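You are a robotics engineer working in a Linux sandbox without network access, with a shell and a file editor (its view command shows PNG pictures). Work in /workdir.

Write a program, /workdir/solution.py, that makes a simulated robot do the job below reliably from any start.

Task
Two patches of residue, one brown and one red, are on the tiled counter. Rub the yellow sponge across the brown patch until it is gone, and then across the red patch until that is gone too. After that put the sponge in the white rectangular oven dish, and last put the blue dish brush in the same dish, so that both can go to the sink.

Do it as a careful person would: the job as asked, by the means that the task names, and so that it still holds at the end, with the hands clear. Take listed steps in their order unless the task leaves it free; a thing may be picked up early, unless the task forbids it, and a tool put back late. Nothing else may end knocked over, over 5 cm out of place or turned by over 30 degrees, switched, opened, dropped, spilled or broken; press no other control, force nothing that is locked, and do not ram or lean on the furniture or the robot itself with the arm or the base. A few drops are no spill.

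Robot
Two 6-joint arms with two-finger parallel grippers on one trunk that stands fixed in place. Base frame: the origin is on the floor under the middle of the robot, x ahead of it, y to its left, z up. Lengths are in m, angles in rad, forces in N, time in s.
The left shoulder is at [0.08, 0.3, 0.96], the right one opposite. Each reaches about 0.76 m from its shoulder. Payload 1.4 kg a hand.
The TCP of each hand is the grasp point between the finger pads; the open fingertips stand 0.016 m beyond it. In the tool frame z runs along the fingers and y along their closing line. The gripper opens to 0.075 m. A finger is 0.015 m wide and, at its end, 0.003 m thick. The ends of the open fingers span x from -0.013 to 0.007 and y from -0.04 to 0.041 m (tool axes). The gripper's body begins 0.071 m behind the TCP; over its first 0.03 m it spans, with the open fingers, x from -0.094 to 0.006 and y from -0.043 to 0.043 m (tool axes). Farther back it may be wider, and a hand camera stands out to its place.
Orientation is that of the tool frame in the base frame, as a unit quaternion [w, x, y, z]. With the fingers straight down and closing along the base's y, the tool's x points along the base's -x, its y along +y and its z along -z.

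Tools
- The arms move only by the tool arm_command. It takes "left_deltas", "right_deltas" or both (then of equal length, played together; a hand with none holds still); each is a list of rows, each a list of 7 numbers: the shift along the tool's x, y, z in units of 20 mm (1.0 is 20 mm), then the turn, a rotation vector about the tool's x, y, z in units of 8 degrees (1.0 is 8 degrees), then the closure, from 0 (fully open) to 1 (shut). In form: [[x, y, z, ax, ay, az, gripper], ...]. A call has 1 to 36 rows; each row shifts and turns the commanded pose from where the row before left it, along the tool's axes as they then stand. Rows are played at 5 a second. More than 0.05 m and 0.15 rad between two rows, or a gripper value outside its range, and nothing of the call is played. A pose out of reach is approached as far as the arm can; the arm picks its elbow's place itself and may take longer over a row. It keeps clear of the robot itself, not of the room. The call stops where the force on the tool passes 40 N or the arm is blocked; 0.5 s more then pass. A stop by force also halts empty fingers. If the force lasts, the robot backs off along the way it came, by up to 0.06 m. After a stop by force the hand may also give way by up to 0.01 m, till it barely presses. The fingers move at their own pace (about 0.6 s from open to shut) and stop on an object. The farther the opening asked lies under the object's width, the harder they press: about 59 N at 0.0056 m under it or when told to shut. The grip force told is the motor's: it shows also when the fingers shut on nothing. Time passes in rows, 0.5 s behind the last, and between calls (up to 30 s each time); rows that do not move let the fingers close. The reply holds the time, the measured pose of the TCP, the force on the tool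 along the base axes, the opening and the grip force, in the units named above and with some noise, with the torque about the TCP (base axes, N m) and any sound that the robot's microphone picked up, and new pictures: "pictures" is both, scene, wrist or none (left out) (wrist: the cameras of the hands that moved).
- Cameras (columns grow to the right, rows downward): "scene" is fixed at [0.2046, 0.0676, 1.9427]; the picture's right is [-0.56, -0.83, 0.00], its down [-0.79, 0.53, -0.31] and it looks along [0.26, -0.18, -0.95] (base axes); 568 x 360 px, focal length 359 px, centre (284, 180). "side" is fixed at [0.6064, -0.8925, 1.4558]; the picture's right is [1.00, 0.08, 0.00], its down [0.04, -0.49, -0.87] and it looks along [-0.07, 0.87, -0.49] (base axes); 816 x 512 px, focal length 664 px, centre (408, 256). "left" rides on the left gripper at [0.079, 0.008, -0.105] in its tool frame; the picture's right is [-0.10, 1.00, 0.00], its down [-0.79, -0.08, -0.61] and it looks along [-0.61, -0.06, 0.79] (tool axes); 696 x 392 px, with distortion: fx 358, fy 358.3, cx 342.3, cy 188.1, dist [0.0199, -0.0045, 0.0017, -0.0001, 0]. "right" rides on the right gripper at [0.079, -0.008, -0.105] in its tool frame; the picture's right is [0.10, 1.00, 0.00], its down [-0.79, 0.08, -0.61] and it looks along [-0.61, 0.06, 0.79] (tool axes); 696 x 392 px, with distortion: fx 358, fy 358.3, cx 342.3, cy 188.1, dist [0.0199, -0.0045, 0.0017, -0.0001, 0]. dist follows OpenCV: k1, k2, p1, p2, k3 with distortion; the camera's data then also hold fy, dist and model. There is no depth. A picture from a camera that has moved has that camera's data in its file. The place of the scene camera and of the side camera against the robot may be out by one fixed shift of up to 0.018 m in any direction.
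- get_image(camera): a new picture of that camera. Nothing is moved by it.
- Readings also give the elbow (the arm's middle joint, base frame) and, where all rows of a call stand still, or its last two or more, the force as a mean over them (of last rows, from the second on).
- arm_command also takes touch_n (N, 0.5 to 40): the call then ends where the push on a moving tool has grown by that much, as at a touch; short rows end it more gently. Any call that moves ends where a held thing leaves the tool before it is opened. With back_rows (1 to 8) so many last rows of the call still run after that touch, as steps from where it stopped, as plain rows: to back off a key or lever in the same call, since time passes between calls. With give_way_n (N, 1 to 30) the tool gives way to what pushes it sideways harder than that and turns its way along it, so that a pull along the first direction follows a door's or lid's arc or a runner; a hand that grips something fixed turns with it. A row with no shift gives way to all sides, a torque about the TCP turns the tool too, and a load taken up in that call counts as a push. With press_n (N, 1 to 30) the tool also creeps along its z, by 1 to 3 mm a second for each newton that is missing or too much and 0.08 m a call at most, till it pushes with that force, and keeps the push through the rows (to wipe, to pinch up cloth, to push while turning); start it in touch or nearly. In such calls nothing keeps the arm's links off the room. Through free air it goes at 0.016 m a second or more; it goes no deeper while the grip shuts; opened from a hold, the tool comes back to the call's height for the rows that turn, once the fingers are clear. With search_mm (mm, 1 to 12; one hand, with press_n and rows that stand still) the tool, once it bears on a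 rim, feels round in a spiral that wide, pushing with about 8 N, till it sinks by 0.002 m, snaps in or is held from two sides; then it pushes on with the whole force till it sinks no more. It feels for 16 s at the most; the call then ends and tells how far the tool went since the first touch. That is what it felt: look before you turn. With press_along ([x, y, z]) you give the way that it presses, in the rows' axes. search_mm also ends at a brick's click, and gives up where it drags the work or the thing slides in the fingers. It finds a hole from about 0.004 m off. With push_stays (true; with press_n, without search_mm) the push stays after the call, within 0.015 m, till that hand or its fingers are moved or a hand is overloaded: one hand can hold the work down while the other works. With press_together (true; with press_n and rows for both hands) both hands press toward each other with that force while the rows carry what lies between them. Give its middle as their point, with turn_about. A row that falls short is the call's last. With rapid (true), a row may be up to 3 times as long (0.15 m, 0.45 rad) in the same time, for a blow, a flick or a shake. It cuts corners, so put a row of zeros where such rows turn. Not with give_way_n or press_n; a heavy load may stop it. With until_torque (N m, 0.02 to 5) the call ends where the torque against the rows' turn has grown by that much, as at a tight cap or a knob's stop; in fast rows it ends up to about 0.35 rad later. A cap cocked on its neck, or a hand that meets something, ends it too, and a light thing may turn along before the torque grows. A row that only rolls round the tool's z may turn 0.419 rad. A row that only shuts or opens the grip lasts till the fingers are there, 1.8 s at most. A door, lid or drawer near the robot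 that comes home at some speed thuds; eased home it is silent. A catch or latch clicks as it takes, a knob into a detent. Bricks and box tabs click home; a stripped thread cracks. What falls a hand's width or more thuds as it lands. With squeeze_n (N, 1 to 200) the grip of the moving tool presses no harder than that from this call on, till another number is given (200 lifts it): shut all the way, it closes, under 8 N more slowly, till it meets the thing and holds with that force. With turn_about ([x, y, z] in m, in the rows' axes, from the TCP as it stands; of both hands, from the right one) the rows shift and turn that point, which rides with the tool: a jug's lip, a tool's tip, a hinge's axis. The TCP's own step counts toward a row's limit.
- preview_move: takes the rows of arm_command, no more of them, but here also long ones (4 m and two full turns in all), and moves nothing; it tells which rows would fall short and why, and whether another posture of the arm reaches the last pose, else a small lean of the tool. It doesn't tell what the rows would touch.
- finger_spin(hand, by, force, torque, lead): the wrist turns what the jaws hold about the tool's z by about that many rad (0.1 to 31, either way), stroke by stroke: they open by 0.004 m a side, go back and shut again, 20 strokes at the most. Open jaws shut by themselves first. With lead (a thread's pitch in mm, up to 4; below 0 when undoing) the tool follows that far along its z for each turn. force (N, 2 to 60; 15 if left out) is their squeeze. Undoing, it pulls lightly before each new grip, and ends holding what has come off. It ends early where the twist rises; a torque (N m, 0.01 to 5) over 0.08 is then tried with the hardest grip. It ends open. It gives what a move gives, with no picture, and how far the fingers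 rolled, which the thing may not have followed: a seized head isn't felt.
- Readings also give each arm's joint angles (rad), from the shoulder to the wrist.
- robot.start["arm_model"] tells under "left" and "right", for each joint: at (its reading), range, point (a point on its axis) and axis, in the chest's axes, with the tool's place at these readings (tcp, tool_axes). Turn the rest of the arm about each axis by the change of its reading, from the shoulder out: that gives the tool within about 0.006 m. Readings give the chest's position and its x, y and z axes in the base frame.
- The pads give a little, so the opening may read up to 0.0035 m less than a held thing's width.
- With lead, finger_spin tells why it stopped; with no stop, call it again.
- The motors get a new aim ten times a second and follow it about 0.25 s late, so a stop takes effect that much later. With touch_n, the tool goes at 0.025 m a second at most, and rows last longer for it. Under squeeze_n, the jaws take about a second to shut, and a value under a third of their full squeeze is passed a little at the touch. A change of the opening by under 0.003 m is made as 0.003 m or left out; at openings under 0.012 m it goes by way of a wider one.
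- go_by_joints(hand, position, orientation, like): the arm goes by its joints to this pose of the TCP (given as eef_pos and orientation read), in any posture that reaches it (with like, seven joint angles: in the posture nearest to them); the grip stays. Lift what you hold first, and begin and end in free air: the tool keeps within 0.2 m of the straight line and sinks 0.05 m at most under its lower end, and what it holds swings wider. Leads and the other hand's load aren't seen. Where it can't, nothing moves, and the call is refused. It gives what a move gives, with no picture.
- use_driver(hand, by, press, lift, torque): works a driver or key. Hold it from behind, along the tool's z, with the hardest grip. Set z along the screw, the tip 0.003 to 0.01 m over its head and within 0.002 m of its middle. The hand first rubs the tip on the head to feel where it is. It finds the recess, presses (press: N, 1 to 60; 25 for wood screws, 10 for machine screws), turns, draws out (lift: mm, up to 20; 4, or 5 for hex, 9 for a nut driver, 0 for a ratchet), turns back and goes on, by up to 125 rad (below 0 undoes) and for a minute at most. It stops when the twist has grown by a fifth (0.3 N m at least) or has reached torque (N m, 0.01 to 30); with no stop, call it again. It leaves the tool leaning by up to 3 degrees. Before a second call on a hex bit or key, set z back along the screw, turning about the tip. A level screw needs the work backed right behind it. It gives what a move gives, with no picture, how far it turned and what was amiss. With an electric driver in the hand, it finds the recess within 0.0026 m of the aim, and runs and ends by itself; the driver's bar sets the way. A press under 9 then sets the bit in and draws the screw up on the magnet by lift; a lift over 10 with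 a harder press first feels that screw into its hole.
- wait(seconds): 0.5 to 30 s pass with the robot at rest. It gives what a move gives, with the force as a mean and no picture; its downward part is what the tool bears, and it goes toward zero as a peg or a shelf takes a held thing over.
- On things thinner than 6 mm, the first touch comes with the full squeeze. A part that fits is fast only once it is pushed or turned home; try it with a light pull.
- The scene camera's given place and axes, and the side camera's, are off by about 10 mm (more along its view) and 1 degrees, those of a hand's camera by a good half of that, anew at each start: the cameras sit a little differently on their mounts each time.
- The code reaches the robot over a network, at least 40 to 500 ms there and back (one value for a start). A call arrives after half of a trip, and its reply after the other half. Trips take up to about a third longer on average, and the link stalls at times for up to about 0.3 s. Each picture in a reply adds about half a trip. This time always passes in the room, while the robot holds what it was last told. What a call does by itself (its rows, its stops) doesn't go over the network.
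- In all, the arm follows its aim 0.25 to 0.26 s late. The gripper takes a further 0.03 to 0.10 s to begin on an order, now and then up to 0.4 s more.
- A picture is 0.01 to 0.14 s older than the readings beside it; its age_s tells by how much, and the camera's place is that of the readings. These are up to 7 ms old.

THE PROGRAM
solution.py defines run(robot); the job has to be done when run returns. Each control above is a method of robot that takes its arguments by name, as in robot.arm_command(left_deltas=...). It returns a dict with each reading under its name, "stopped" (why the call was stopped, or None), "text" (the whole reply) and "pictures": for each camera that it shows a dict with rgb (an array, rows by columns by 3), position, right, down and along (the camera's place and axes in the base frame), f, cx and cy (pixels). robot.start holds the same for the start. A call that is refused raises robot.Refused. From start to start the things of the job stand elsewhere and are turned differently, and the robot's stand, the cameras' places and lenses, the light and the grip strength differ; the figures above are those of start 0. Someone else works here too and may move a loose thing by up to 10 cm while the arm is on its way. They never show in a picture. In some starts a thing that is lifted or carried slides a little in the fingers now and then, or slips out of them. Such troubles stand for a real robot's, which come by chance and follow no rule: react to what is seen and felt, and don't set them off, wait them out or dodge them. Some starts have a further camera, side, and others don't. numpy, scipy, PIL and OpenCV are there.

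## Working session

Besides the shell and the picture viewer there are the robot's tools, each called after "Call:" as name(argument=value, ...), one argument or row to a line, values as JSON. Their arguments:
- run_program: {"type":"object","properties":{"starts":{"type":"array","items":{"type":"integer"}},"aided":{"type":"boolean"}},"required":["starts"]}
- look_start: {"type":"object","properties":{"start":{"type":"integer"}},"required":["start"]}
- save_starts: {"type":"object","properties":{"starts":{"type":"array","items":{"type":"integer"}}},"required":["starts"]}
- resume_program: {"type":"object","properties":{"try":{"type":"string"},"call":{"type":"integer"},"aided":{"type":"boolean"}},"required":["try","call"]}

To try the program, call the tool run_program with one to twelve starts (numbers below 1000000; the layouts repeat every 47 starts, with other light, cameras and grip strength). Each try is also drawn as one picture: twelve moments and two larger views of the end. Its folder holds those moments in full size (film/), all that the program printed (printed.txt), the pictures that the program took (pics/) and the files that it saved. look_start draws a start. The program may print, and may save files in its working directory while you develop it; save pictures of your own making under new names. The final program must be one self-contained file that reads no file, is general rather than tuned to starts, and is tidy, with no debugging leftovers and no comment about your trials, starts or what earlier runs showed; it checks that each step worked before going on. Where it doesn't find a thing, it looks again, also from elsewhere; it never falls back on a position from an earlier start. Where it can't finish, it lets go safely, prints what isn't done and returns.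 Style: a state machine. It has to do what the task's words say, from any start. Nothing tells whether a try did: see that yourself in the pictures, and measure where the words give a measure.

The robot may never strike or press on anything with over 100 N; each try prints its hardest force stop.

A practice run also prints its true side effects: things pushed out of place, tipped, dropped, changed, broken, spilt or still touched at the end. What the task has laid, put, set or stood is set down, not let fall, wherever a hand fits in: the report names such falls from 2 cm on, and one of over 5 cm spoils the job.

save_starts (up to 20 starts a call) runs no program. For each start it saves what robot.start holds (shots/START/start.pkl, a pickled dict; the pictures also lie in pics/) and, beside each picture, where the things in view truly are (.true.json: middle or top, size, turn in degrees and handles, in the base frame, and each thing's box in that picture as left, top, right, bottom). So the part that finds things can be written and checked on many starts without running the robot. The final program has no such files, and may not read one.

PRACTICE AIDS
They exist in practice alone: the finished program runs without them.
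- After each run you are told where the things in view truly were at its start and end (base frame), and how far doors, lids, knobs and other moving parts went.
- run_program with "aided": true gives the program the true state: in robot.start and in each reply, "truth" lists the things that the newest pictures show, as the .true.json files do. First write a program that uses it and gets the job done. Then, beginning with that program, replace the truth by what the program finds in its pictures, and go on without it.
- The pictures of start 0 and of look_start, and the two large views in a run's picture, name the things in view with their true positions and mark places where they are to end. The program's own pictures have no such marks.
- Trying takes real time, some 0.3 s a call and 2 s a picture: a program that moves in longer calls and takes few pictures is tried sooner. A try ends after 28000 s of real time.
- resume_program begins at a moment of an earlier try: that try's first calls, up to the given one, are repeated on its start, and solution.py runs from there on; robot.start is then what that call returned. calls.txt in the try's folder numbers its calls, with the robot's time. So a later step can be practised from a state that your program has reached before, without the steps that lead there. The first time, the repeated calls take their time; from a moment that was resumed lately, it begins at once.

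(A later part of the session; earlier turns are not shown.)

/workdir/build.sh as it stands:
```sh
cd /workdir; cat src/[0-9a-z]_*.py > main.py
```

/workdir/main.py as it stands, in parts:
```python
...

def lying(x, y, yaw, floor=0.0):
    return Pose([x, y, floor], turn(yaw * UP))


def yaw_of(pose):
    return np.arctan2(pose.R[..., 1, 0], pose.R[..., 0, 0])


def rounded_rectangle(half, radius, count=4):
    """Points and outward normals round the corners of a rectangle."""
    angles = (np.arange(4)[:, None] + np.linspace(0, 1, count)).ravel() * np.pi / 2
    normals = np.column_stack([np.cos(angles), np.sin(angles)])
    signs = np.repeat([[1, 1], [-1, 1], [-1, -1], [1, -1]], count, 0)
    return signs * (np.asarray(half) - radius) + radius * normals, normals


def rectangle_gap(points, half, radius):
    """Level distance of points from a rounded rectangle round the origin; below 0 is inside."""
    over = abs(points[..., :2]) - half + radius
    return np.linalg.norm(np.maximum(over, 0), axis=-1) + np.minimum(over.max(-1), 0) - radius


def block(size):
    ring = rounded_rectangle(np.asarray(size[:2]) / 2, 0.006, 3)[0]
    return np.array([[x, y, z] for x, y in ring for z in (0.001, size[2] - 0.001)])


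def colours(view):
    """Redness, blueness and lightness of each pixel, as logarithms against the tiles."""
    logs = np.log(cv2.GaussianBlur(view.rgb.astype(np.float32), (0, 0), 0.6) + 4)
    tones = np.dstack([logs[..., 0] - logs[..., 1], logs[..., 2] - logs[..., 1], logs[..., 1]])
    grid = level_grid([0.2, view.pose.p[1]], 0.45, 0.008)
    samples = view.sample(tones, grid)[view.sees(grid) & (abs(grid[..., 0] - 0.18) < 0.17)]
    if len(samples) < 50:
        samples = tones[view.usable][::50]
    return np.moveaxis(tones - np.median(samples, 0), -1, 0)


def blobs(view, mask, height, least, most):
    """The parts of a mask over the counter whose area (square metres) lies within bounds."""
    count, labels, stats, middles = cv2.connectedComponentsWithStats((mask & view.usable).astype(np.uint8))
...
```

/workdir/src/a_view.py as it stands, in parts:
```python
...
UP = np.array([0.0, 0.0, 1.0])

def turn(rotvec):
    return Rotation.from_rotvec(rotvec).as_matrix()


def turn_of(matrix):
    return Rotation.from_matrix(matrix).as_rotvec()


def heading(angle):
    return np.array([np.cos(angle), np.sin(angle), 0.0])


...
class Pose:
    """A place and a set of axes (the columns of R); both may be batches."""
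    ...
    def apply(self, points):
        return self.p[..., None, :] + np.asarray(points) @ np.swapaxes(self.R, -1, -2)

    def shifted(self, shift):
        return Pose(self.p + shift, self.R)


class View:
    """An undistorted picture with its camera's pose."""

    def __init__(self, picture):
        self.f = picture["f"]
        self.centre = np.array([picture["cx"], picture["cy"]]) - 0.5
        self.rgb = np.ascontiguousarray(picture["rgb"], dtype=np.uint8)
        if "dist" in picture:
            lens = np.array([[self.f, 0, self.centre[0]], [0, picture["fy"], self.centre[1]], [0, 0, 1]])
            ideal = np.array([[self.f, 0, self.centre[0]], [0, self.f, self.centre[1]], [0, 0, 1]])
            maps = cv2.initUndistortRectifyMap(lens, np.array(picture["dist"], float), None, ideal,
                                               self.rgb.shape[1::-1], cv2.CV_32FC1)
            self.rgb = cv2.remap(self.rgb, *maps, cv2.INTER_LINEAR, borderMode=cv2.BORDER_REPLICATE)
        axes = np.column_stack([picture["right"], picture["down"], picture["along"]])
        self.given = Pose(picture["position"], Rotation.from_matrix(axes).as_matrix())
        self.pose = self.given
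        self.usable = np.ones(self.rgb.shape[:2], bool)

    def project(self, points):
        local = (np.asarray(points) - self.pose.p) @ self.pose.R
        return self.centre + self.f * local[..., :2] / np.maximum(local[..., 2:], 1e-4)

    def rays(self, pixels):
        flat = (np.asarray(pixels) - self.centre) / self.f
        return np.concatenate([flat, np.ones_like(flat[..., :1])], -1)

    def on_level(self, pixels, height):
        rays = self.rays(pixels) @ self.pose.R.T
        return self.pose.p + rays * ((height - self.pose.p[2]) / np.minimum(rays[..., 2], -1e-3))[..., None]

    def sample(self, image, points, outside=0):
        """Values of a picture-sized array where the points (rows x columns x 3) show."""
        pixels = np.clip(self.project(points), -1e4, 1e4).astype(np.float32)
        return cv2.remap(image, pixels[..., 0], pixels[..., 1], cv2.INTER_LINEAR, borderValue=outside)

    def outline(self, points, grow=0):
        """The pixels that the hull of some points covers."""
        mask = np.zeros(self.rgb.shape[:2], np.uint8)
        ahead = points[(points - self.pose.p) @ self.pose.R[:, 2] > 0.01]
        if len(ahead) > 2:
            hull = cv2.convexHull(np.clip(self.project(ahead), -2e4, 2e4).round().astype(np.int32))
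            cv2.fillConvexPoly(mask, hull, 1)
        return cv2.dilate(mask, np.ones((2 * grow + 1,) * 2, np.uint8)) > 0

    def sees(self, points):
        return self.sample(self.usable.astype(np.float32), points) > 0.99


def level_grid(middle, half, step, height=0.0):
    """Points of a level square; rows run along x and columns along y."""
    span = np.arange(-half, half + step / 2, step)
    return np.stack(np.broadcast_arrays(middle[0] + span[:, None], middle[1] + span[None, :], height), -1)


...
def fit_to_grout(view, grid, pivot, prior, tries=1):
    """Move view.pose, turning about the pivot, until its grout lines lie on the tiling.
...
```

```bash
cd /workdir && cat > src/0_head.py <<'E'
"""Wipe two patches off a tiled counter with the sponge, then put sponge and brush in the oven dish.

The tiling is the ruler: every camera is placed by the grout lines that it sees, which also
shows how far each arm's readings are off. Grasps, strokes and places in the dish are chosen
from many candidates by reach and clearance. The state machine at the end does the steps in
their order and checks each of them. Lengths are in metres and angles in radians.
"""

from collections import Counter, namedtuple
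from enum import Enum, auto

import cv2
import numpy as np
from scipy.optimize import least_squares
from scipy.spatial.transform import Rotation

# The counter: its height, the tiles' pitch and the depth of the first row of tiles.
COUNTER_HEIGHT = 0.912
TILE = 0.1524
FRONT_ROW = 0.175

# The things. Each has its own frame, with x along it and the origin under its middle.
SPONGE = np.array([0.09, 0.06, 0.032])
DISH_HALF, DISH_CORNER, DISH_HEIGHT = np.array([0.15, 0.11]), 0.03, 0.06
DISH_HANDLES_HALF = np.array([0.175, 0.06])
DISH_FLOOR_HALF, DISH_FLOOR = np.array([0.122, 0.082]), 0.006
DISH_WALL = np.array([[-0.028, -0.018, -0.004], [DISH_FLOOR, 0.018, DISH_HEIGHT]])  # way out from the rim, height
BRUSH_SPINE = np.array([[-0.118, -0.07, 0.0, 0.04, 0.075, 0.1],  # way along it
                        [0.007, 0.012, 0.023, 0.029, 0.03, 0.027],  # height
                        [0.007, 0.0105, 0.008, 0.006, 0.007, 0.018]])  # radius
BRISTLES = np.array([[0.1 + x, y, 0.012, 0.012] for x, y in ((0.013, 0), (-0.013, 0), (0, 0.013), (0, -0.013))])

# The arms. Joints: swing, shoulder, elbow, wrist pitch, wrist side, wrist roll.
FULL_OPENING = 0.075
SHOULDER_OFFSET, UPPER_ARM, FOREARM, WRIST_LINK = 0.02, 0.264, 0.2522, 0.074
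WRIST_TO_TCP = np.array([0.044, 0.0, 0.1663])
JOINT_LOW = np.array([-2.5, -1.5, 0.29, 1.39, -1.5, -2.05])
JOINT_HIGH = np.array([2.5, 2.0, 2.8, 4.4, 1.5, 2.05])
JOINT_LAG = np.array([0.004, 0.009, 0.009, 0.006, 0.008, 0.005])
ERROR_SPREAD = np.array([0.014, 0.014, 0.017] + [0.012, 0.012, 0.018, 0.04, 0.04, 0.04] + [0.0012] * 3 + [0.008] * 3)
POSE_PLAY = np.array([0.001] * 3 + [0.004] * 3)
FINGERTIP = np.array([0.006, 0.0017, 0.014])
FINGER = np.array([[0.007, 0, 0.016], [0.007, 0.003, 0.016], [-0.008, 0, 0.016], [-0.008, 0.003, 0.016],
                   [0.013, 0, -0.06], [0.013, 0.025, -0.06], [-0.05, 0, -0.035], [-0.05, 0.012, -0.06]])


E
python3 - <<'E'
s=open('/workdir/src/a_view.py').read()
s=s.replace('''def turn(rotvec):
    return Rotation.from_rotvec(rotvec).as_matrix()
''','''def turn(rotvec):
    rotvec = np.asarray(rotvec, float)
    return Rotation.from_rotvec(rotvec.reshape(-1, 3)).as_matrix().reshape(rotvec.shape + (3,))
''')
s=s.replace('''    return np.array([np.cos(angle), np.sin(angle), 0.0])
''','''    return np.stack([np.cos(angle), np.sin(angle), 0.0 * angle], -1)
''')
s=s.replace('''class View:
''','''def lying(x, y, yaw, floor=0.0):
    x, y, yaw, floor = np.broadcast_arrays(x, y, yaw, floor)
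    return Pose(np.stack([x, y, floor], -1), turn(yaw[..., None] * UP))


def yaw_of(pose):
    return np.arctan2(pose.R[..., 1, 0], pose.R[..., 0, 0])


def chain(*paths):
    return Pose(np.concatenate([a.p.reshape(-1, 3) for a in paths]),
                np.concatenate([a.R.reshape(-1, 3, 3) for a in paths]))


def line(start, end, step):
    """Evenly spaced poses after start, up to end."""
    twist = turn_of(start.R.T @ end.R)
    count = int(max(1, np.ceil(np.linalg.norm(end.p - start.p) / step), np.ceil(np.linalg.norm(twist) / 0.13)))
    part = np.arange(1, count + 1)[:, None] / count
    return Pose(start.p + part * (end.p - start.p), start.R @ turn(part * twist))


def combinations(*choices):
    """All combinations of the choices, as one flat array for each."""
    return [grid.ravel() for grid in np.meshgrid(*choices, indexing="ij")]


def rounded_rectangle(half, radius, count):
    """Points and outward normals round the corners of a rectangle."""
    angles = (np.arange(4)[:, None] + np.linspace(0, 1, count)).ravel() * np.pi / 2
    normals = heading(angles)[:, :2]
    signs = np.repeat([[1, 1], [-1, 1], [-1, -1], [1, -1]], count, 0)
    return signs * (half - radius) + radius * normals, normals


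def rectangle_gap(points, half, radius):
    """Level distance of points from a rounded rectangle round the origin; below 0 is inside."""
    over = abs(points[..., :2]) - half + radius
    return np.linalg.norm(np.maximum(over, 0), axis=-1) + np.minimum(over.max(-1), 0) - radius


def block(size):
    """Points on the edges of a box with rounded corners that lies on the origin."""
    ring = rounded_rectangle(size[:2] / 2, 0.006, 3)[0]
    return np.array([[x, y, z] for x, y in ring for z in (0.001, size[2] - 0.001)])


class View:
''')
s=s.replace('''    def shifted(self, shift):
        return Pose(self.p + shift, self.R)
''','''    def local(self, points):
        return (np.asarray(points) - self.p) @ self.R

    def shifted(self, shift):
        p = self.p + shift
        return Pose(p, np.broadcast_to(self.R, p.shape + (3,)))
''')
s=s.replace("local = (np.asarray(points) - self.pose.p) @ self.pose.R","local = self.pose.local(points)")
s=s.replace("ahead = points[(points - self.pose.p) @ self.pose.R[:, 2] > 0.01]","ahead = points[self.pose.local(points)[:, 2] > 0.01]")
s=s.replace('''    def rays(self, pixels):
        flat = (np.asarray(pixels) - self.centre) / self.f
        return np.concatenate([flat, np.ones_like(flat[..., :1])], -1)

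    def on_level(self, pixels, height):
        rays = self.rays(pixels) @ self.pose.R.T
''','''    def on_level(self, pixels, height):
        flat = (np.asarray(pixels) - self.centre) / self.f
        rays = np.concatenate([flat, np.ones_like(flat[..., :1])], -1) @ self.pose.R.T
''')
s=s.replace('''        self.usable = np.ones(self.rgb.shape[:2], bool)
''','''        self.usable = np.ones(self.rgb.shape[:2], bool)
        self.pixels = np.moveaxis(np.indices(self.usable.shape)[::-1], 0, -1).astype(float)
''')
s=s.replace("Pose(picture[\"position\"], Rotation.from_matrix(axes).as_matrix())","Pose(picture[\"position\"], turn(turn_of(axes)))")
open('/workdir/src/a_view.py','w').write(s.rstrip()+'\n\n\n')
E
cat > src/b_find.py <<'E'
# --------------------------------------------------------------------------
# Finding the things
# --------------------------------------------------------------------------

def brush_beads(count):
    """The blue part of the brush as balls (x, y, z, radius), from its handle to its head."""
    along = np.linspace(BRUSH_SPINE[0, 0], BRUSH_SPINE[0, -1], count)
    return np.column_stack([along, 0 * along] + [np.interp(along, BRUSH_SPINE[0], row) for row in BRUSH_SPINE[1:]])


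def sponge_beads(size):
    radius = size.min() / 2
    x, y, z = combinations(*(np.linspace(radius, full - radius, int(full / 0.025) + 1) for full in size))
    return np.column_stack([x - size[0] / 2, y - size[1] / 2, z, np.full(len(x), radius)])


class Thing(namedtuple("Thing", "pose size")):
    """The sponge, with its size as it lies, or the brush, with no size."""

    @property
    def beads(self):
        return np.vstack([brush_beads(16), BRISTLES]) if self.size is None else sponge_beads(self.size)

    @property
    def hull(self):
        if self.size is None:
            return self.pose.apply(block(np.array([0.25, 0.05, 0.045])))
        return self.pose.apply(block(self.size))

    def distance(self, other):
        """How far the ends lie from those of another sighting."""
        ends = [thing.pose.apply([[-0.05, 0, 0], [0.05, 0, 0]]) for thing in (self, other)]
        ways = (1,) if self.size is None else (1, -1)
        return min(np.linalg.norm(ends[0] - ends[1][::way], axis=1).max() for way in ways)


def colours(view):
    """Redness, blueness and lightness of each pixel, as logarithms against the tiles."""
    logs = np.log(cv2.GaussianBlur(view.rgb.astype(np.float32), (0, 0), 0.6) + 4)
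    tones = np.dstack([logs[..., 0] - logs[..., 1], logs[..., 2] - logs[..., 1], logs[..., 1]])
    grid = level_grid([0.2, view.on_level(view.centre, 0.0)[1].clip(-0.2, 0.3)], 0.45, 0.008)
    samples = view.sample(tones, grid)[view.sees(grid) & (abs(grid[..., 0] - 0.18) < 0.17)]
    if len(samples) < 50:
        samples = tones[view.usable][::50]
    return np.moveaxis(tones - np.median(samples, 0), -1, 0)


def tidy(mask, least):
    """A mask with pinholes filled and with nothing narrower than some pixels."""
    closed = cv2.morphologyEx(mask.astype(np.uint8), cv2.MORPH_CLOSE, np.ones((3, 3)))
    return cv2.morphologyEx(closed, cv2.MORPH_OPEN, np.ones((least, least))) > 0


def blobs(view, mask, least, most):
    """The parts of a mask over the counter whose area (square metres) lies within bounds."""
    _, labels, stats, middles = cv2.connectedComponentsWithStats((mask & view.usable).astype(np.uint8))
    places = view.on_level(middles, 0.01)
    areas = stats[:, cv2.CC_STAT_AREA] * (view.pose.local(places)[:, 2] / view.f) ** 2
    good = (areas > least) & (areas < most) & (places[:, 0] > -0.04) & (places[:, 0] < 0.55)
    return [labels == index for index in np.flatnonzero(good) if index > 0]


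def fit_shape(view, blob, gap, turns, settle):
    """Fit a shape's outline to a blob. Returns how well they overlap and the shape's pose.

    gap(pose, pixels) is the distance of pixels from the outline, below 0 inside it; turns are
    the yaws to begin with, from the blob's long axis; settle(pose) is how it comes to rest there.
    """
    inner = cv2.erode(view.usable.astype(np.uint8), np.ones((5, 5)), borderValue=0) > 0
    pixels = view.pixels[blob & inner & (cv2.erode(blob.astype(np.uint8), np.ones((3, 3))) == 0)]
    if len(pixels) < 12:
        return 0.0, None
    pixels = pixels[::max(1, len(pixels) // 150)]
    points = view.on_level(view.pixels[blob], 0.02)[:, :2]
    long_axis = np.linalg.eigh(np.cov(points.T))[1][:, 1]
    low, high = pixels.min(0).astype(int), pixels.max(0).astype(int)
    pad, stride = (high - low).max(), max(1, (high - low).max() // 40)
    window = tuple(slice(max(0, low[i] - pad), high[i] + pad, stride) for i in (1, 0))
    around, seen = view.pixels[window][view.usable[window]], blob[window][view.usable[window]]

    def fit(extra):
        place, rest = [*points.mean(0), np.arctan2(long_axis[1], long_axis[0]) + extra], lying(0, 0, 0)
        for _ in range(3):
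            place = least_squares(lambda a: gap(lying(*a) @ rest, pixels) + 0.5, place, loss="soft_l1",
                                  x_scale=[0.01, 0.01, 0.2], max_nfev=25).x
            before, rest = rest, lying(*place).inverse() @ settle(lying(*place))
            if np.linalg.norm(rest.p - before.p) < 0.002:
                break
        pose = lying(*place) @ rest
        drawn = gap(pose, around) < 0
        return (drawn & seen).sum() / max(1, (drawn | seen).sum()), pose

    return max(map(fit, turns), key=lambda found: found[0])


def find_sponge(view, ground, sizes=(SPONGE, SPONGE[[0, 2, 1]]), least=0.7):
    """The sponge, lying flat or on its side, or None."""
    red, blue, light = colours(view)
    on_trim = view.on_level(view.pixels, 0.0)[..., 0] < 0.005
    mask = (-(red + blue) / 2 > np.where(on_trim, 0.2, 0.12)) & (red < 0.02 - 0.35 * blue)
    yellow = (blue < -0.36) & (red > -0.08)

    def gap_of(corners):
        def gap(pose, pixels):
            spots = view.project(pose.apply(corners))
            hull = spots[cv2.convexHull(spots.astype(np.float32), returnPoints=False).ravel()]
            along = np.roll(hull, -1, 0) - hull
            normals = along[:, ::-1] * [1, -1] / (np.linalg.norm(along, axis=1)[:, None] + 1e-9)
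            return (pixels @ normals.T - (hull * normals).sum(1)).max(1)
        return gap

    best = (least, None)
    for blob in blobs(view, tidy(mask, 5), 0.0012, 0.012):
        for size in sizes:
            odds = 1.0 if size[2] == SPONGE[2] else 0.95 * (yellow[blob].mean() > 0.25)
            if odds:
                overlap, pose = fit_shape(view, blob, gap_of(block(size)), (0, 1.05, 2.1), ground.under)
                if overlap * odds > best[0]:
                    best = (overlap * odds, Thing(pose, size))
    return best[1]


def find_brush(view, ground):
    """The brush, with x from its handle to its head, or None."""
    red, blue, _ = colours(view)
    beads, shape = brush_beads(45), Thing(None, None).beads

    def gap(pose, pixels):
        middles = pose.apply(beads[:, :3])
        radii = beads[:, 3] * view.f / np.maximum(view.pose.local(middles)[:, 2], 0.02)
        return (np.linalg.norm(pixels[:, None] - view.project(middles), axis=2) - radii).min(1)

    best = (0.55, None)
    for blob in blobs(view, tidy((blue - red > 0.38) & (blue > 0.2), 1), 0.001, 0.011):
        overlap, pose = fit_shape(view, blob, gap, (0, np.pi), lambda flat: ground.rest(chain(flat), shape)[0])
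        if overlap > best[0]:
            best = (overlap, Thing(pose, None))
    return best[1]


def find_dish(view, last=None):
    """The oven dish's pose, by its bright rim round a floor without grout lines, or None.

    last is where it was seen before; that stands unless another place fits clearly better.
    """
    grey = np.log(cv2.GaussianBlur(view.rgb.astype(np.float32).mean(2), (0, 0), 0.5) + 6)
    grey[~view.usable] = np.nan
    step, middle = 0.003, [0.2, 0.0] if last is None else last.p
    half = np.round((DISH_HALF - 0.002) / step).astype(int)
    flat = level_grid([0, 0], 0.65 if last is None else 0.33, step, DISH_HEIGHT)

    def rim(top, one, other):
        return np.nan_to_num(np.clip(top - one, -0.08, 0.08) + np.clip(top - other, -0.08, 0.08), nan=0.02)

    def coarse(yaw):
        grid = lying(middle[0], middle[1], yaw).apply(flat)
        level, score, lines = view.sample(grey, grid, np.nan), 0.0, 0.0
        for axis in (0, 1):
            beside = np.roll(level, 2, axis), np.roll(level, -2, axis)
            ridge = rim(level, *beside).astype(np.float32)
            ridge = np.maximum(ridge, np.maximum(np.roll(ridge, 1, axis), np.roll(ridge, -1, axis)) - 0.02)
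            length = 2 * half[1 - axis] - 15
            sides = cv2.blur(ridge, (length, 1) if axis == 0 else (1, length))
            score = score + np.roll(sides, half[axis], axis) + np.roll(sides, -half[axis], axis)
            lines = lines + np.nan_to_num(np.clip(np.minimum(*beside) - level - 0.03, 0, 0.08))
        score = score / 4 - 10 * cv2.blur(lines.astype(np.float32), (2 * half[1] - 33, 2 * half[0] - 33))
        score[(abs(grid[..., 0] - 0.22) > 0.2) | (abs(flat[..., :2]).max(-1) > flat[-1, -1, 0] - 0.16)] = -1
        best = np.unravel_index(score.argmax(), score.shape)
        return score[best], [*grid[best][:2], yaw]

    corners, normals = rounded_rectangle(DISH_HALF - 0.002, DISH_CORNER - 0.002, 4)
    around = np.concatenate([[0], np.cumsum(np.linalg.norm(np.roll(corners, -1, 0) - corners, axis=1))])
    ring = np.column_stack([np.interp(np.linspace(0, around[-1], 160), around, np.append(column, column[0]))
                            for column in np.hstack([corners, normals]).T])
    rings = np.array([np.column_stack([ring[:, :2] + out * ring[:, 2:], np.full(len(ring), DISH_HEIGHT)])
                      for out in (0, -0.006, 0.006)])

    def fine(place):
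        return rim(*view.sample(grey, lying(*place).apply(rings), np.nan)).mean()

    place = max(map(coarse, np.radians(np.arange(-90, 90, 2.5))), key=lambda found: found[0])[1]
    nudges = np.column_stack(combinations(*[np.linspace(-1, 1, 5)] * 3)) * [1, 1, 6]
    for reach in (0.004, 0.002, 0.001):
        place = max(place + reach * nudges, key=fine)
    if last is not None and fine([*last.p[:2], yaw_of(last)]) > max(0.04, fine(place) - 0.012):
        return last
    return lying(*place) if fine(place) > 0.05 else None


def find_patch(view, colour, near):
    """The points of the counter that the brown or the red patch covers, or None."""
    red, blue, _ = colours(view)
    if colour == "brown":
        mask = (red > -0.25 * blue) & (-blue > 0.7 * red) & (red - blue > 0.5)
    else:
        mask = (abs(blue) < 0.12 + 0.3 * red) & (red > 0.5)
    patches = [view.on_level(view.pixels[blob], 0.0) for blob in blobs(view, tidy(mask, 3), 0.0005, 0.008)]
    patches = [points for points in patches if np.linalg.norm(points.mean(0) - near) < 0.45]
    return min(patches, key=lambda points: np.linalg.norm(points.mean(0) - near), default=None)


def stain_map(view, middle):
    """How much redder or browner than clean tiling the counter is round a place.

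    Returns the points, their strengths and which of them the view shows.
    """
    red, blue, _ = colours(view)
    grid = level_grid(middle, 0.13, 0.002)
    seen = view.sees(grid) & (grid[..., 0] > -0.012)
    tint = np.ma.array(view.sample((red - 0.6 * blue).astype(np.float32), grid), mask=~seen)
    for axis in (1, 0):
        tint = tint - np.ma.median(tint, axis, keepdims=True)
    tint = tint.filled(0).astype(np.float32)
    shade = cv2.resize(cv2.medianBlur(cv2.resize(tint, (13, 13), interpolation=cv2.INTER_AREA), 5), tint.shape)
    return grid, tint - shade.clip(-0.05, 0.05), seen


E
cat > src/c_arm.py <<'E'
# --------------------------------------------------------------------------
# The arms
# --------------------------------------------------------------------------

def hand_axes(yaw, lean, roll=0.0):
    """Tool axes: fingers down, leaning toward the yaw, then rolled about that heading."""
    angles = np.stack(np.broadcast_arrays(yaw, roll, np.pi - np.asarray(lean)), -1)
    return Rotation.from_euler("ZXY", angles.reshape(-1, 3)).as_matrix().reshape(angles.shape + (3,))


def finger_points(opening):
    """Corners of the two fingers in the tool frame (2 x corners x 3)."""
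    one = FINGER + [0, opening / 2, 0]
    return np.array([one * [1, -1, 1], one])


def finger_beads(opening):
    """The fingers as balls (x, y, z, radius) in the tool frame."""
    part = np.linspace(0, 1, 7)
    radius, z = 0.0015 + 0.011 * part, 0.0145 - 0.075 * part
    front = np.column_stack([0.007 + 0.006 * part - radius, opening / 2 + radius, z, radius])
    back = np.column_stack([-0.007 - 0.07 * part, opening / 2 + 0.002 + 0 * part, z, 0.002 + 0 * part])
    return np.vstack([front, back] + [edge * [1, -1, 1, 1] for edge in (front, back)])


BODY_BEADS = np.array([[x, y, -0.088, 0.02] for x in (-0.008, -0.04, -0.075) for y in (-0.03, 0, 0.03)]
                      + [[x, 0, -0.117, 0.007] for x in (0.01, 0.025, 0.04, 0.055, 0.07)]
                      + [[-0.04, 0, -0.13, 0.035], [0.088, 0, -0.117, 0.017]])


class Arm:
    """One arm: its kinematics, its camera and its motion.

    The motors' readings are off by a few degrees. The errors (stand, joint zeros,
    hand) are learnt from the grout lines that the hand's camera sees.
    """

    def __init__(self, robot, side, base):
        self.robot, self.side, self.base = robot, side, base
        self.outward = 1 if side == "left" else -1
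        self.shoulder = np.array([0.06, 0.3 * self.outward, 0.96])
        self.forget()
        self.take(robot.start)
        self.aim, self.aim_known, self.closure = self.read, True, 1 - min(1.0, self.opening / FULL_OPENING)
        self.stated_mount = self.read.inverse() @ View(robot.start["pictures"][side]).given
        self.mount = self.stated_mount

    def forget(self):
        self.errors, self.doubt = np.zeros(len(ERROR_SPREAD)), np.diag(ERROR_SPREAD ** 2)

    def take(self, reply):
        self.readings = {name: reply[f"{self.side}_{name}"] for name in ("eef_pos", "orientation", "joint angles")}
        w, x, y, z = self.readings["orientation"]
        self.read = Pose(self.readings["eef_pos"], Rotation.from_quat([x, y, z, w]).as_matrix())
        self.angles = self.inverse(self.read)
        self.opening = reply[self.side + "_opening"]
        self.grip_force = reply[self.side + "_finger_force"]

    # Kinematics as the motors know it, in the base frame.

    def inverse(self, pose):
        wrist = pose.p - pose.R @ WRIST_TO_TCP - self.shoulder
        swing = np.arctan2(wrist[..., 1], wrist[..., 0])
        local = turn(-swing[..., None] * UP) @ pose.R
        x, z = local[..., 0], local[..., 2]
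        lean = np.arctan2(z[..., 0], -z[..., 2])
        out = np.hypot(wrist[..., 0], wrist[..., 1]) - SHOULDER_OFFSET - WRIST_LINK * np.sin(lean)
        up = wrist[..., 2] + WRIST_LINK * np.cos(lean)
        cosine = (out ** 2 + up ** 2 - UPPER_ARM ** 2 - FOREARM ** 2) / (2 * UPPER_ARM * FOREARM)
        bend = np.arccos(np.clip(cosine, -1, 1))
        upper = np.arctan2(out, up) - np.arctan2(FOREARM * np.sin(bend), UPPER_ARM + FOREARM * np.cos(bend))
        plain = -np.stack([np.cos(lean), 0 * lean, np.sin(lean)], -1)
        roll = np.arctan2((np.cross(plain, x) * z).sum(-1), (plain * x).sum(-1))
        return np.stack([swing, upper, bend, lean + upper + bend, np.arcsin(np.clip(z[..., 1], -1, 1)), roll], -1)

    def knuckles(self, angles):
        """The places of the shoulder, the elbow and the two bends of the wrist."""
        swing, upper, bend, pitch = np.moveaxis(angles, -1, 0)[:4]
        slopes = np.stack([0 * upper + np.pi / 2, upper, upper + bend, np.pi - pitch + upper + bend], -1)[..., None]
        links = np.sin(slopes) * heading(swing)[..., None, :] + np.cos(slopes) * UP
        return self.shoulder + np.cumsum(links * [[SHOULDER_OFFSET], [UPPER_ARM], [FOREARM], [WRIST_LINK]], -2)

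    def forward(self, angles):
        swing, upper, bend, pitch, side, roll = np.moveaxis(angles, -1, 0)
        R = hand_axes(swing, pitch - upper - bend) @ turn(side[..., None] * [-1, 0, 0]) @ turn(roll[..., None] * UP)
        return Pose(self.knuckles(angles)[..., -1, :] + R @ WRIST_TO_TCP, R)

    # Kinematics with the errors taken out, in the counter frame.

    def frames(self, errors):
        stand = Pose(self.base.p + [errors[0], errors[1], 0], turn(errors[2] * UP) @ self.base.R)
        return stand, errors[3:9], Pose(errors[9:12], turn(errors[12:]))

    def poses(self, angles, errors=None):
        stand, zeros, hand = self.frames(self.errors if errors is None else errors)
        return stand @ self.forward(angles + zeros) @ hand

    def joints(self, pose):
        stand, zeros, hand = self.frames(self.errors)
        return self.inverse(stand.inverse() @ pose @ hand.inverse()) - zeros

    @staticmethod
    def room(angles):
        """How far the joints stay from their limits; below 0 is out of reach."""
        return np.minimum(angles - JOINT_LOW, JOINT_HIGH - angles).min(-1)

    @property
    def pose(self):
        return self.poses(self.angles)

    @property
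    def foot(self):
        return self.frames(self.errors)[0].apply([self.shoulder])[0] * [1, 1, 0]

    def limbs(self, angles):
        """Point sets whose hulls hold the arm, with the hand and what it may grip."""
        stand, zeros, _ = self.frames(self.errors)
        hand, cube = self.poses(angles), np.column_stack(combinations(*[[-1, 1]] * 3))
        knuckles = stand.apply(self.knuckles(angles + zeros))
        limbs = [(knuckles[i:i + 2, None] + 0.042 * cube).reshape(-1, 3) for i in range(3)]
        boxes = (([-0.04, 0, -0.11], [0.06, 0.065, 0.07]), ([0.05, 0, -0.117], [0.06, 0.02, 0.02]),
                 ([-0.015, 0, -0.015], [0.03, 0.05, 0.035]))
        return limbs + [hand.apply(middle + cube * half) for middle, half in boxes]

    def raised(self, angles, height):
        """The same posture, lifted by about some height at the shoulder alone."""
        out = np.linalg.norm((self.forward(angles).p - self.shoulder)[:2]) - SHOULDER_OFFSET
        return angles - height / out * np.eye(6)[1]

    def arc(self, first, last, step=0.03):
        """Postures after the first, up to the last, on a straight line in joint space."""
        fine = self.poses(np.linspace(first, last, 41))
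        effort = np.maximum(np.linalg.norm(np.diff(fine.p, axis=0), axis=1) / step,
                            np.linalg.norm(turn_of((fine[:-1].inverse() @ fine[1:]).R), axis=1) / 0.1)
        done = np.concatenate([[0], np.cumsum(effort + 1e-9)])
        part = np.interp(np.linspace(0, done[-1], int(done[-1]) + 2)[1:], done, np.linspace(0, 1, 41))
        return first + part[:, None] * (last - first)

    # Motion.

    def send(self, steps, **options):
        """Play steps of the commanded pose. False if the arm stopped short."""
        closure = np.full(len(steps.p), self.closure)
        rows = np.column_stack([steps.p / 0.02, np.degrees(turn_of(steps.R)) / 8, closure])
        reply = self.robot.arm_command(**{self.side + "_deltas": rows.tolist()}, **options)
        self.take(reply)
        if reply["stopped"] or "out of reach" in reply["text"]:
            self.aim, self.aim_known = self.read, False
            return False
        return True

    def follow(self, path):
        """Go through some postures, leading each joint by its friction. False if it stopped short."""
        travel = np.diff(path, axis=0, prepend=[self.angles])
        aims = self.forward(np.clip(path + JOINT_LAG * np.tanh(travel / 0.004), JOINT_LOW, JOINT_HIGH))
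        aims = chain(*(line(self.aim if i == 0 else aims[i - 1], aims[i], 0.045) for i in range(len(path))))
        for first in range(0, len(aims.p), 36):
            stops = chain(self.aim, aims[first:first + 36])
            self.aim = stops[-1]
            if not self.send(stops[:-1].inverse() @ stops[1:]):
                return False
        return True

    def move(self, angles, step=0.03):
        return self.follow(self.arc(self.angles, angles, step))

    def settle(self, angles, tolerance, tries=3):
        """Go to a posture gently and correct what is missed. Returns the miss in the end."""
        asked, wanted = angles, self.poses(angles).p
        for _ in range(tries):
            self.move(asked, 0.01)
            if np.linalg.norm(self.pose.p - wanted) < tolerance:
                break
            asked = asked + 0.7 * np.clip(angles - self.angles, -0.015, 0.015)
        return self.pose.p - wanted

    def anchor(self):
        """In free air after a stop: make the commanded pose a known one again."""
        if not self.aim_known:
            position, orientation, like = self.readings.values()
            aim = self.read
            try:
                self.take(self.robot.go_by_joints(hand=self.side, position=position, orientation=orientation, like=like))
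            except self.robot.Refused:
                return
            self.aim, self.aim_known = aim, True

    def grip(self, opening, **options):
        self.closure = float(np.clip(1 - opening / FULL_OPENING, 0, 1))
        self.send(lying(np.zeros(3), 0, 0), **options)

    # The hand's camera.

    def snap(self):
        view = View(self.robot.get_image(camera=self.side)["pictures"][self.side])
        view.angles, view.opening = self.angles, self.opening
        return view

    def find_mount(self, views):
        """Place the camera on the hand by where the open fingertips show in some views."""
        light = np.max([v.rgb.max(2) / np.percentile(v.rgb.max(2), 80) for v in views], 0).astype(np.float32)
        light = cv2.GaussianBlur(light, (0, 0), 0.8)
        view, seen = views[0], []
        tips = np.array([FINGERTIP * [1, side, 1] + [0, side * view.opening / 2, 0] for side in (-1, 1)])
        view.pose = self.stated_mount
        for col, row in view.project(tips).round().astype(int):
            window = light[row - 45:row + 60, col - 50:col + 50]
            dark, bright = np.percentile(window, [4, 70])
            finger = (window < dark + 0.4 * (bright - dark)).astype(np.uint8)
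            labels = cv2.connectedComponents(cv2.morphologyEx(finger, cv2.MORPH_OPEN, np.ones((3, 3))))[1]
            rows, cols = np.nonzero(labels == np.bincount(labels[-1], labels[-1] > 0).argmax())
            seen.append([cols[rows < rows.min() + 4].mean() + col - 50, rows.min() + row - 45])

        def misses(shift):
            view.pose = self.stated_mount.shifted(shift)
            return (view.project(tips) - seen).ravel()

        fit = least_squares(misses, np.zeros(3))
        if abs(fit.fun).max() > 4 or abs(fit.x).max() > 0.022:
            return False
        self.mount = self.stated_mount.shifted(fit.x)
        return True

    def register(self, view, hidden, tries=2):
        """Give a view its true pose and learn from it. Returns the fit's merit, 0 for none.

        hidden holds point sets whose outlines cover no tiles.
        """
        hand = self.poses(view.angles)
        view.pose = hand @ self.mount
        view.usable[:] = True
        view.usable[-70:] = False
        for finger in finger_points(view.opening):
            view.usable &= ~view.outline(hand.apply(finger), 6)
        beside_fingers = view.usable.copy()
        for points in hidden:
            view.usable &= ~view.outline(points, 4)
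        nudged = chain(*(self.poses(view.angles, self.errors + 1e-4 * e) for e in np.eye(len(self.errors))))
        slope = np.hstack([nudged.p - hand.p, turn_of(nudged.R @ hand.R.T)]).T / 1e-4
        prior = slope @ self.doubt @ slope.T + np.diag(POSE_PLAY ** 2)
        fit = fit_to_grout(view, level_grid(hand.p, 0.36, 0.0015), hand.p, prior, tries)
        view.usable = beside_fingers
        if fit is None:
            return 0.0
        change, covariance, merit = fit
        gain = self.doubt @ slope.T @ np.linalg.inv(prior)
        self.errors = self.errors + gain @ change
        self.doubt = self.doubt - gain @ (prior - covariance) @ gain.T
        return merit

    def calibrate(self, views, hidden):
        """Learn the errors afresh from some views. True if they agree."""
        outcomes = []
        for first in range(len(views)):
            self.forget()
            merits = [self.register(view, hidden, 8) for view in views[first:] + views[:first]]
            outcomes.append((merits, self.errors, self.doubt))
        merits, self.errors, self.doubt = max(outcomes, key=lambda outcome: sum(outcome[0]))
        return sum(merit > 100 for merit in merits) >= 3


E
cat > src/d_plan.py <<'E'
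# --------------------------------------------------------------------------
# Planning
#
# A hold is the hand's pose in the frame of the thing that it grips. Each plan is
# the cheapest of many candidates; a cost of 1 is a noticeable inconvenience.
# --------------------------------------------------------------------------

Plan = namedtuple("Plan", "cost arm angles hold thing opening", defaults=(None,) * 5)
NO_PLAN = Plan(np.inf)
REGRASP_COST = 3.0


def cheapest(plans):
    return min(plans, key=lambda plan: plan.cost, default=NO_PLAN)


def short_of(value, wanted, least):
    """0 from the wanted value up, 1 at the least bearable one."""
    return (np.maximum(wanted - value, 0) / (wanted - least)) ** 2


def joint_gap(level, upright):
    """Distance from a solid, given the distances from its sides and from its top."""
    return np.hypot(np.maximum(level, 0), np.maximum(upright, 0)) + np.minimum(np.maximum(level, upright), 0)


class Ground:
    """The counter and what is on it, as far as it is known."""

    def __init__(self):
        self.dish, self.things, self.patches = None, {}, {}
        self.grid = level_grid([0.25, 0.0], 0.9, 0.005, 0.03)
        self.clutter = np.ones(self.grid.shape[:2], np.float32)

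    def hulls(self):
        hulls = [thing.hull for thing in self.things.values()]
        if self.dish is not None:
            hulls.append(self.dish.apply(block(np.append(2 * DISH_HALF + [0.03, 0], DISH_HEIGHT))))
        return hulls

    def map_clutter(self, view):
        """Note how far each place is from the dark things that are no part of the job."""
        dark = tidy(colours(view)[2] < -0.7, 5) & view.usable
        for points in self.hulls() + list(self.patches.values()):
            dark &= ~view.outline(points, 5)
        taken = (view.sample(dark.astype(np.float32), self.grid) > 0.5) & (self.grid[..., 0] > 0.02)
        self.clutter = 0.005 * cv2.distanceTransform((~taken).astype(np.uint8), cv2.DIST_L2, 3).clip(0, 200)

    def rim_gap(self, points):
        """Level distance from the dish's outline; below 0 is over the dish."""
        if self.dish is None:
            return np.ones(points.shape[:-1])
        return rectangle_gap(self.dish.local(points), DISH_HALF, DISH_CORNER)

    def floor(self, points):
        return np.where(self.rim_gap(points) < 0, DISH_FLOOR, 0.0)

    def under(self, flat):
        return flat.shifted(self.floor(flat.p) * UP)

    def gap(self, points, without=None):
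        """Distance of points from everything but the counter and one of the things."""
        z = points[..., 2]
        cell = np.clip(((points - self.grid[0, 0])[..., :2] / 0.005).round().astype(int), 0, len(self.grid) - 1)
        gap = joint_gap(self.clutter[cell[..., 0], cell[..., 1]], z - 0.06) + 0.002
        if self.dish is not None:
            out = self.rim_gap(points)
            wall = np.maximum(np.interp(z, DISH_WALL[1], DISH_WALL[0]) - out, out)
            handles = np.maximum(rectangle_gap(self.dish.local(points), DISH_HANDLES_HALF, 0.015), -out)
            gap = np.minimum(gap, joint_gap(np.minimum(wall, handles), z - DISH_HEIGHT))
        for name, thing in self.things.items():
            if name != without:
                gap = np.minimum(gap, self.thing_gap(thing, points))
        return gap

    @staticmethod
    def thing_gap(thing, points):
        local = thing.pose.local(points)
        if thing.size is not None:
            return joint_gap(rectangle_gap(local, thing.size[:2] / 2, 0.005), local[..., 2] - thing.size[2])
        along = np.clip(local[..., 0], BRUSH_SPINE[0, 0], BRUSH_SPINE[0, -1])
        height, radius = (np.interp(along, BRUSH_SPINE[0], row) for row in BRUSH_SPINE[1:])
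        level = np.hypot(local[..., 0] - along, local[..., 1]) - np.where(along > 0.075, 0.025, radius)
        return joint_gap(level, local[..., 2] - height - radius)

    def clearance(self, poses, beads, without=None):
        """For each pose, how near some balls come to the things around and to the floor."""
        points = poses.apply(beads[:, :3])
        return ((self.gap(points, without) - beads[:, 3]).min(-1),
                (points[..., 2] - self.floor(points) - beads[:, 3]).min(-1))

    def rest(self, flat, beads):
        """How a long thing comes to rest at some level poses, on the counter, the dish or the sponge."""
        points, radius = flat.apply(beads[:, :3]), beads[:, 3]
        out = self.rim_gap(points)
        top = np.where(out < radius / 2, np.interp(out + radius / 2, *DISH_WALL), 0.0)
        if "sponge" in self.things:
            sponge = self.things["sponge"]
            on_sponge = rectangle_gap(sponge.pose.local(points), sponge.size[:2] / 2, 0.005) < radius / 2
            top = np.maximum(top, on_sponge * (sponge.pose.p[2] + sponge.size[2]))
        pitches = np.linspace(-0.4, 0.4, 41)
        needed = (top + radius - beads[:, 2])[:, None] + pitches[:, None] * beads[:, 0]
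        best = needed.max(-1).argmin(1)
        return flat @ Pose(needed.max(-1).min(1)[:, None] * UP, turn(pitches[best, None] * [0, 1, 0]))

    def holds(self, thing):
        """True if a thing lies down inside the dish."""
        beads = thing.beads
        points = thing.pose.apply(beads[:, :3])
        return bool((self.rim_gap(points) + beads[:, 3] / 2 < 0).all() and points[:, 2].mean() < DISH_HEIGHT)


def strain(arm, hands, opening, ground, without):
    """The cost of some hand poses by reach and clearance, and their postures."""
    angles = arm.joints(hands)
    room = arm.room(angles)
    able = room > 0.03
    cost = np.full(len(room), np.inf)
    if able.any():
        finger_gap, _ = ground.clearance(hands[able], finger_beads(opening), without)
        body_gap = np.minimum(*ground.clearance(hands[able], BODY_BEADS))
        tight = short_of(finger_gap, 0.012, 0.004) + short_of(body_gap, 0.02, 0.008)
        cost[able] = np.where((finger_gap > -0.003) & (body_gap > 0.002), tight, np.inf)
    return cost + short_of(room, 0.3, 0.08), angles


def grasps(arm, thing, name, ground, leans, offsets, rolls, opening):
    """Ways to grip a thing across its long axis, cheapest first. Their thing faces the hand's way."""
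    back, lean, offset, roll = combinations([0, np.pi], np.radians(leans), offsets, np.radians(rolls))
    R = hand_axes(back, lean, roll)
    tips = (finger_points(opening)[:, :4].reshape(-1, 3) @ np.swapaxes(R, 1, 2))
    if thing.size is None:
        height = np.interp(offset, *BRUSH_SPINE[:2])
        lowest = thing.pose.apply(np.column_stack([offset, 0 * offset, height + tips[..., 2].min(1)]))
        height = height + np.maximum(0, 0.003 + ground.floor(lowest) - lowest[:, 2])
        place = np.column_stack([offset, 0 * offset, height])
        awkward = ((offset + 0.01) / 0.06) ** 2 + (roll / 0.2) ** 2
    else:
        place = (offset[:, None] * heading(back) - 0.6 * tips.mean(1)) * [1, 1, 0]
        place[:, 2] = 0.005 - tips[..., 2].min(1)
        awkward = (offset / 0.015) ** 2 + (roll / 0.1) ** 2
    holds = Pose(place, R)
    cost, angles = strain(arm, thing.pose @ holds, opening, ground, name)
    cost = cost + awkward + 0.5 * (lean / 0.7) ** 2
    facing = lying(0, 0, back if thing.size is not None else 0 * back)
    return [Plan(cost[i], arm, angles[i], facing[i].inverse() @ holds[i], Thing(thing.pose @ facing[i], thing.size), opening)
            for i in np.argsort(cost) if np.isfinite(cost[i])]


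def sponge_grasps(arm, sponge, ground, rolls=(-4, 0, 4)):
    opening = min(FULL_OPENING, sponge.size[1] + 0.025)
    return grasps(arm, sponge, "sponge", ground, np.arange(0, 50, 3), [0, -0.01], rolls, opening)


def brush_grasps(arm, brush, ground):
    offsets = np.arange(-0.085, 0.07, 0.015)
    return grasps(arm, brush, "brush", ground, np.arange(0, 52, 3), offsets, [-24, -16, -8, 0, 8, 16, 24], 0.048)


def plan_strokes(arm, hold, sponge, stain, ground):
    """Lanes that rub all of a stain with a margin. The plan's thing holds the sponge's poses in turn."""
    middle, plans = (stain.min(0) + stain.max(0)) / 2, []
    for yaw in np.radians(np.arange(0, 360, 10)):
        frame = lying(middle[0], middle[1], yaw)
        along, across = abs(frame.local(stain)).max(0)[:2]
        along, across = max(0.025, along + 0.002), max(0.008, across + 0.016 - 0.4 * sponge.size[1])
        lanes = np.linspace(-across, across, int(np.ceil(2 * across / (0.4 * sponge.size[1]))) + 1)
        turns = [[way * along * end, lane, 0] for lane, way in zip(lanes, np.resize([1, -1], len(lanes)))
                 for end in (-1, 1)]
        places = frame.shifted(frame.apply(turns) - frame.p)
        cost, angles = strain(arm, places @ hold, 0.75 * sponge.size[1], ground, "sponge")
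        if np.isfinite(cost.max()):
            gap = ground.clearance(places, sponge.beads, "sponge")[0].min()
            overhang = places.apply(block(sponge.size))[..., 0].min()
            cost = cost.max() + min(3, short_of(gap, 0.01, -0.005)) + 0.2 * angles[0, 5] ** 2
            plans.append(Plan(cost + short_of(overhang, -0.045, -0.07), arm, angles[0], hold, Thing(places, sponge.size)))
    return cheapest(plans)


def plan_laying(arm, hold, thing, name, places, cost, opening, ground, tips):
    """Lay a held thing at the best of some places, tipped along its length if that helps."""
    index, tip = combinations(np.arange(len(cost)), np.radians(tips))
    beads = thing.beads
    tipped = Pose(np.zeros((len(tip), 3)), turn(tip[:, None] * [0, 1, 0]))
    lift = (beads[:, 3] - tipped.apply(beads[:, :3])[..., 2]).max(1)
    places = places[index] @ tipped.shifted(lift[:, None] * UP)
    effort, angles = strain(arm, places @ hold, opening, ground, name)
    cost = cost[index] + effort + (lift / 0.009) ** 2
    best = cost.argmin()
    return Plan(cost[best], arm, angles[best], hold, Thing(places[best], thing.size), opening)


def plan_sponge_in_dish(arm, hold, sponge, ground, spare_side):
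    """Against a long side of the dish, best the spare one, so that room is left for the brush."""
    yaw, along, side, gap = combinations(np.radians(np.arange(0, 360, 10)), np.linspace(-1, 1, 9), [-1, 1],
                                         [0.002, 0.012, 0.025, 0.045])
    cover = (abs(heading(yaw)[:, :2]) * sponge.size[0] + abs(heading(yaw)[:, 1::-1]) * sponge.size[1]) / 2
    free = DISH_FLOOR_HALF - cover
    places = ground.dish @ lying(along * (free[:, 0] - 0.004), side * (free[:, 1] - gap), yaw, DISH_FLOOR)
    cost = short_of(2 * free[:, 1] - gap, 0.1, 0.05) + 0.3 * (1 - abs(along)) + 1.0 * (side != spare_side)
    near = arm.room(arm.joints(places @ hold @ Pose([0, 0, -0.06], np.eye(3)))) > -0.3
    if not near.any():
        return NO_PLAN
    opening = min(FULL_OPENING, sponge.size[1] + 0.008)
    return plan_laying(arm, hold, sponge, "sponge", places[near], cost[near], opening, ground, [-24, -16, -8, 0, 10])


def brush_places(ground):
    """Where the brush can lie in the dish, and the cost of each place."""
    x, y, yaw, back = combinations(np.linspace(-0.02, 0.02, 5), np.linspace(-0.06, 0.06, 13),
                                   np.radians(np.arange(-40, 41, 5)), [0, np.pi])
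    flat, beads = ground.dish @ lying(x, y, yaw + back), Thing(None, None).beads
    points = flat.apply(beads[:, :3])
    margin = -(ground.rim_gap(points) + beads[:, 3]).max(1)
    places = ground.rest(flat, beads)
    cost = short_of(margin, 0.034, 0.018) + ((places.p[:, 2] - DISH_FLOOR) / 0.012) ** 2
    if "sponge" in ground.things:
        gap = (ground.thing_gap(ground.things["sponge"], points) - beads[:, 3]).min(1)
        cost = cost + np.minimum(short_of(gap, 0.012, 0.0), 2)
    keep = np.flatnonzero(margin > 0.012)
    keep = keep[np.argsort(cost[keep])[:300]]
    return places[keep], cost[keep]


def plan_brush_in_dish(arm, hold, brush, ground, places):
    return plan_laying(arm, hold, brush, "brush", *places, 0.04, ground, [-12, -6, 0, 6, 12])


def plan_draw(arm, sponge, goal, ground):
    """Press the fingertips on the sponge and draw it to a goal. The plan's thing holds its poses in turn."""
    path, plans = chain(sponge.pose, line(sponge.pose, goal, 0.012)), []
    if "brown" in ground.patches and "red" in ground.patches:
        corners = path.apply(block(sponge.size)).reshape(-1, 1, 3)
        if np.linalg.norm((corners - ground.patches["red"][::5])[..., :2], axis=2).min() < 0.02:
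            return NO_PLAN
    gaps = ground.clearance(path, sponge.beads, "sponge")[0]
    if gaps.min() < min(gaps[0], 0.005) - 0.004:
        return NO_PLAN
    yaw, lean = combinations(np.radians(np.arange(0, 360, 15)), np.radians(np.arange(10, 54, 4)))
    R = hand_axes(yaw, lean)
    holds = Pose((sponge.size[2] - 0.005) * UP - R @ [0.004, 0, 0.016], R)
    samples = np.linspace(0, len(path.p) - 1, 4).astype(int)
    strains = [strain(arm, path[i] @ holds, 0.035, ground, "sponge") for i in samples]
    cost = np.max([cost for cost, _ in strains], 0) + 0.3 * (lean / 0.7) ** 2 + 0.05 * len(path.p)
    best = cost.argmin()
    return Plan(cost[best], arm, strains[0][1][best], holds[best], Thing(path, sponge.size), 0.035)


E
sh build.sh; python3 -c "import main"
```

```text
(no output)
```

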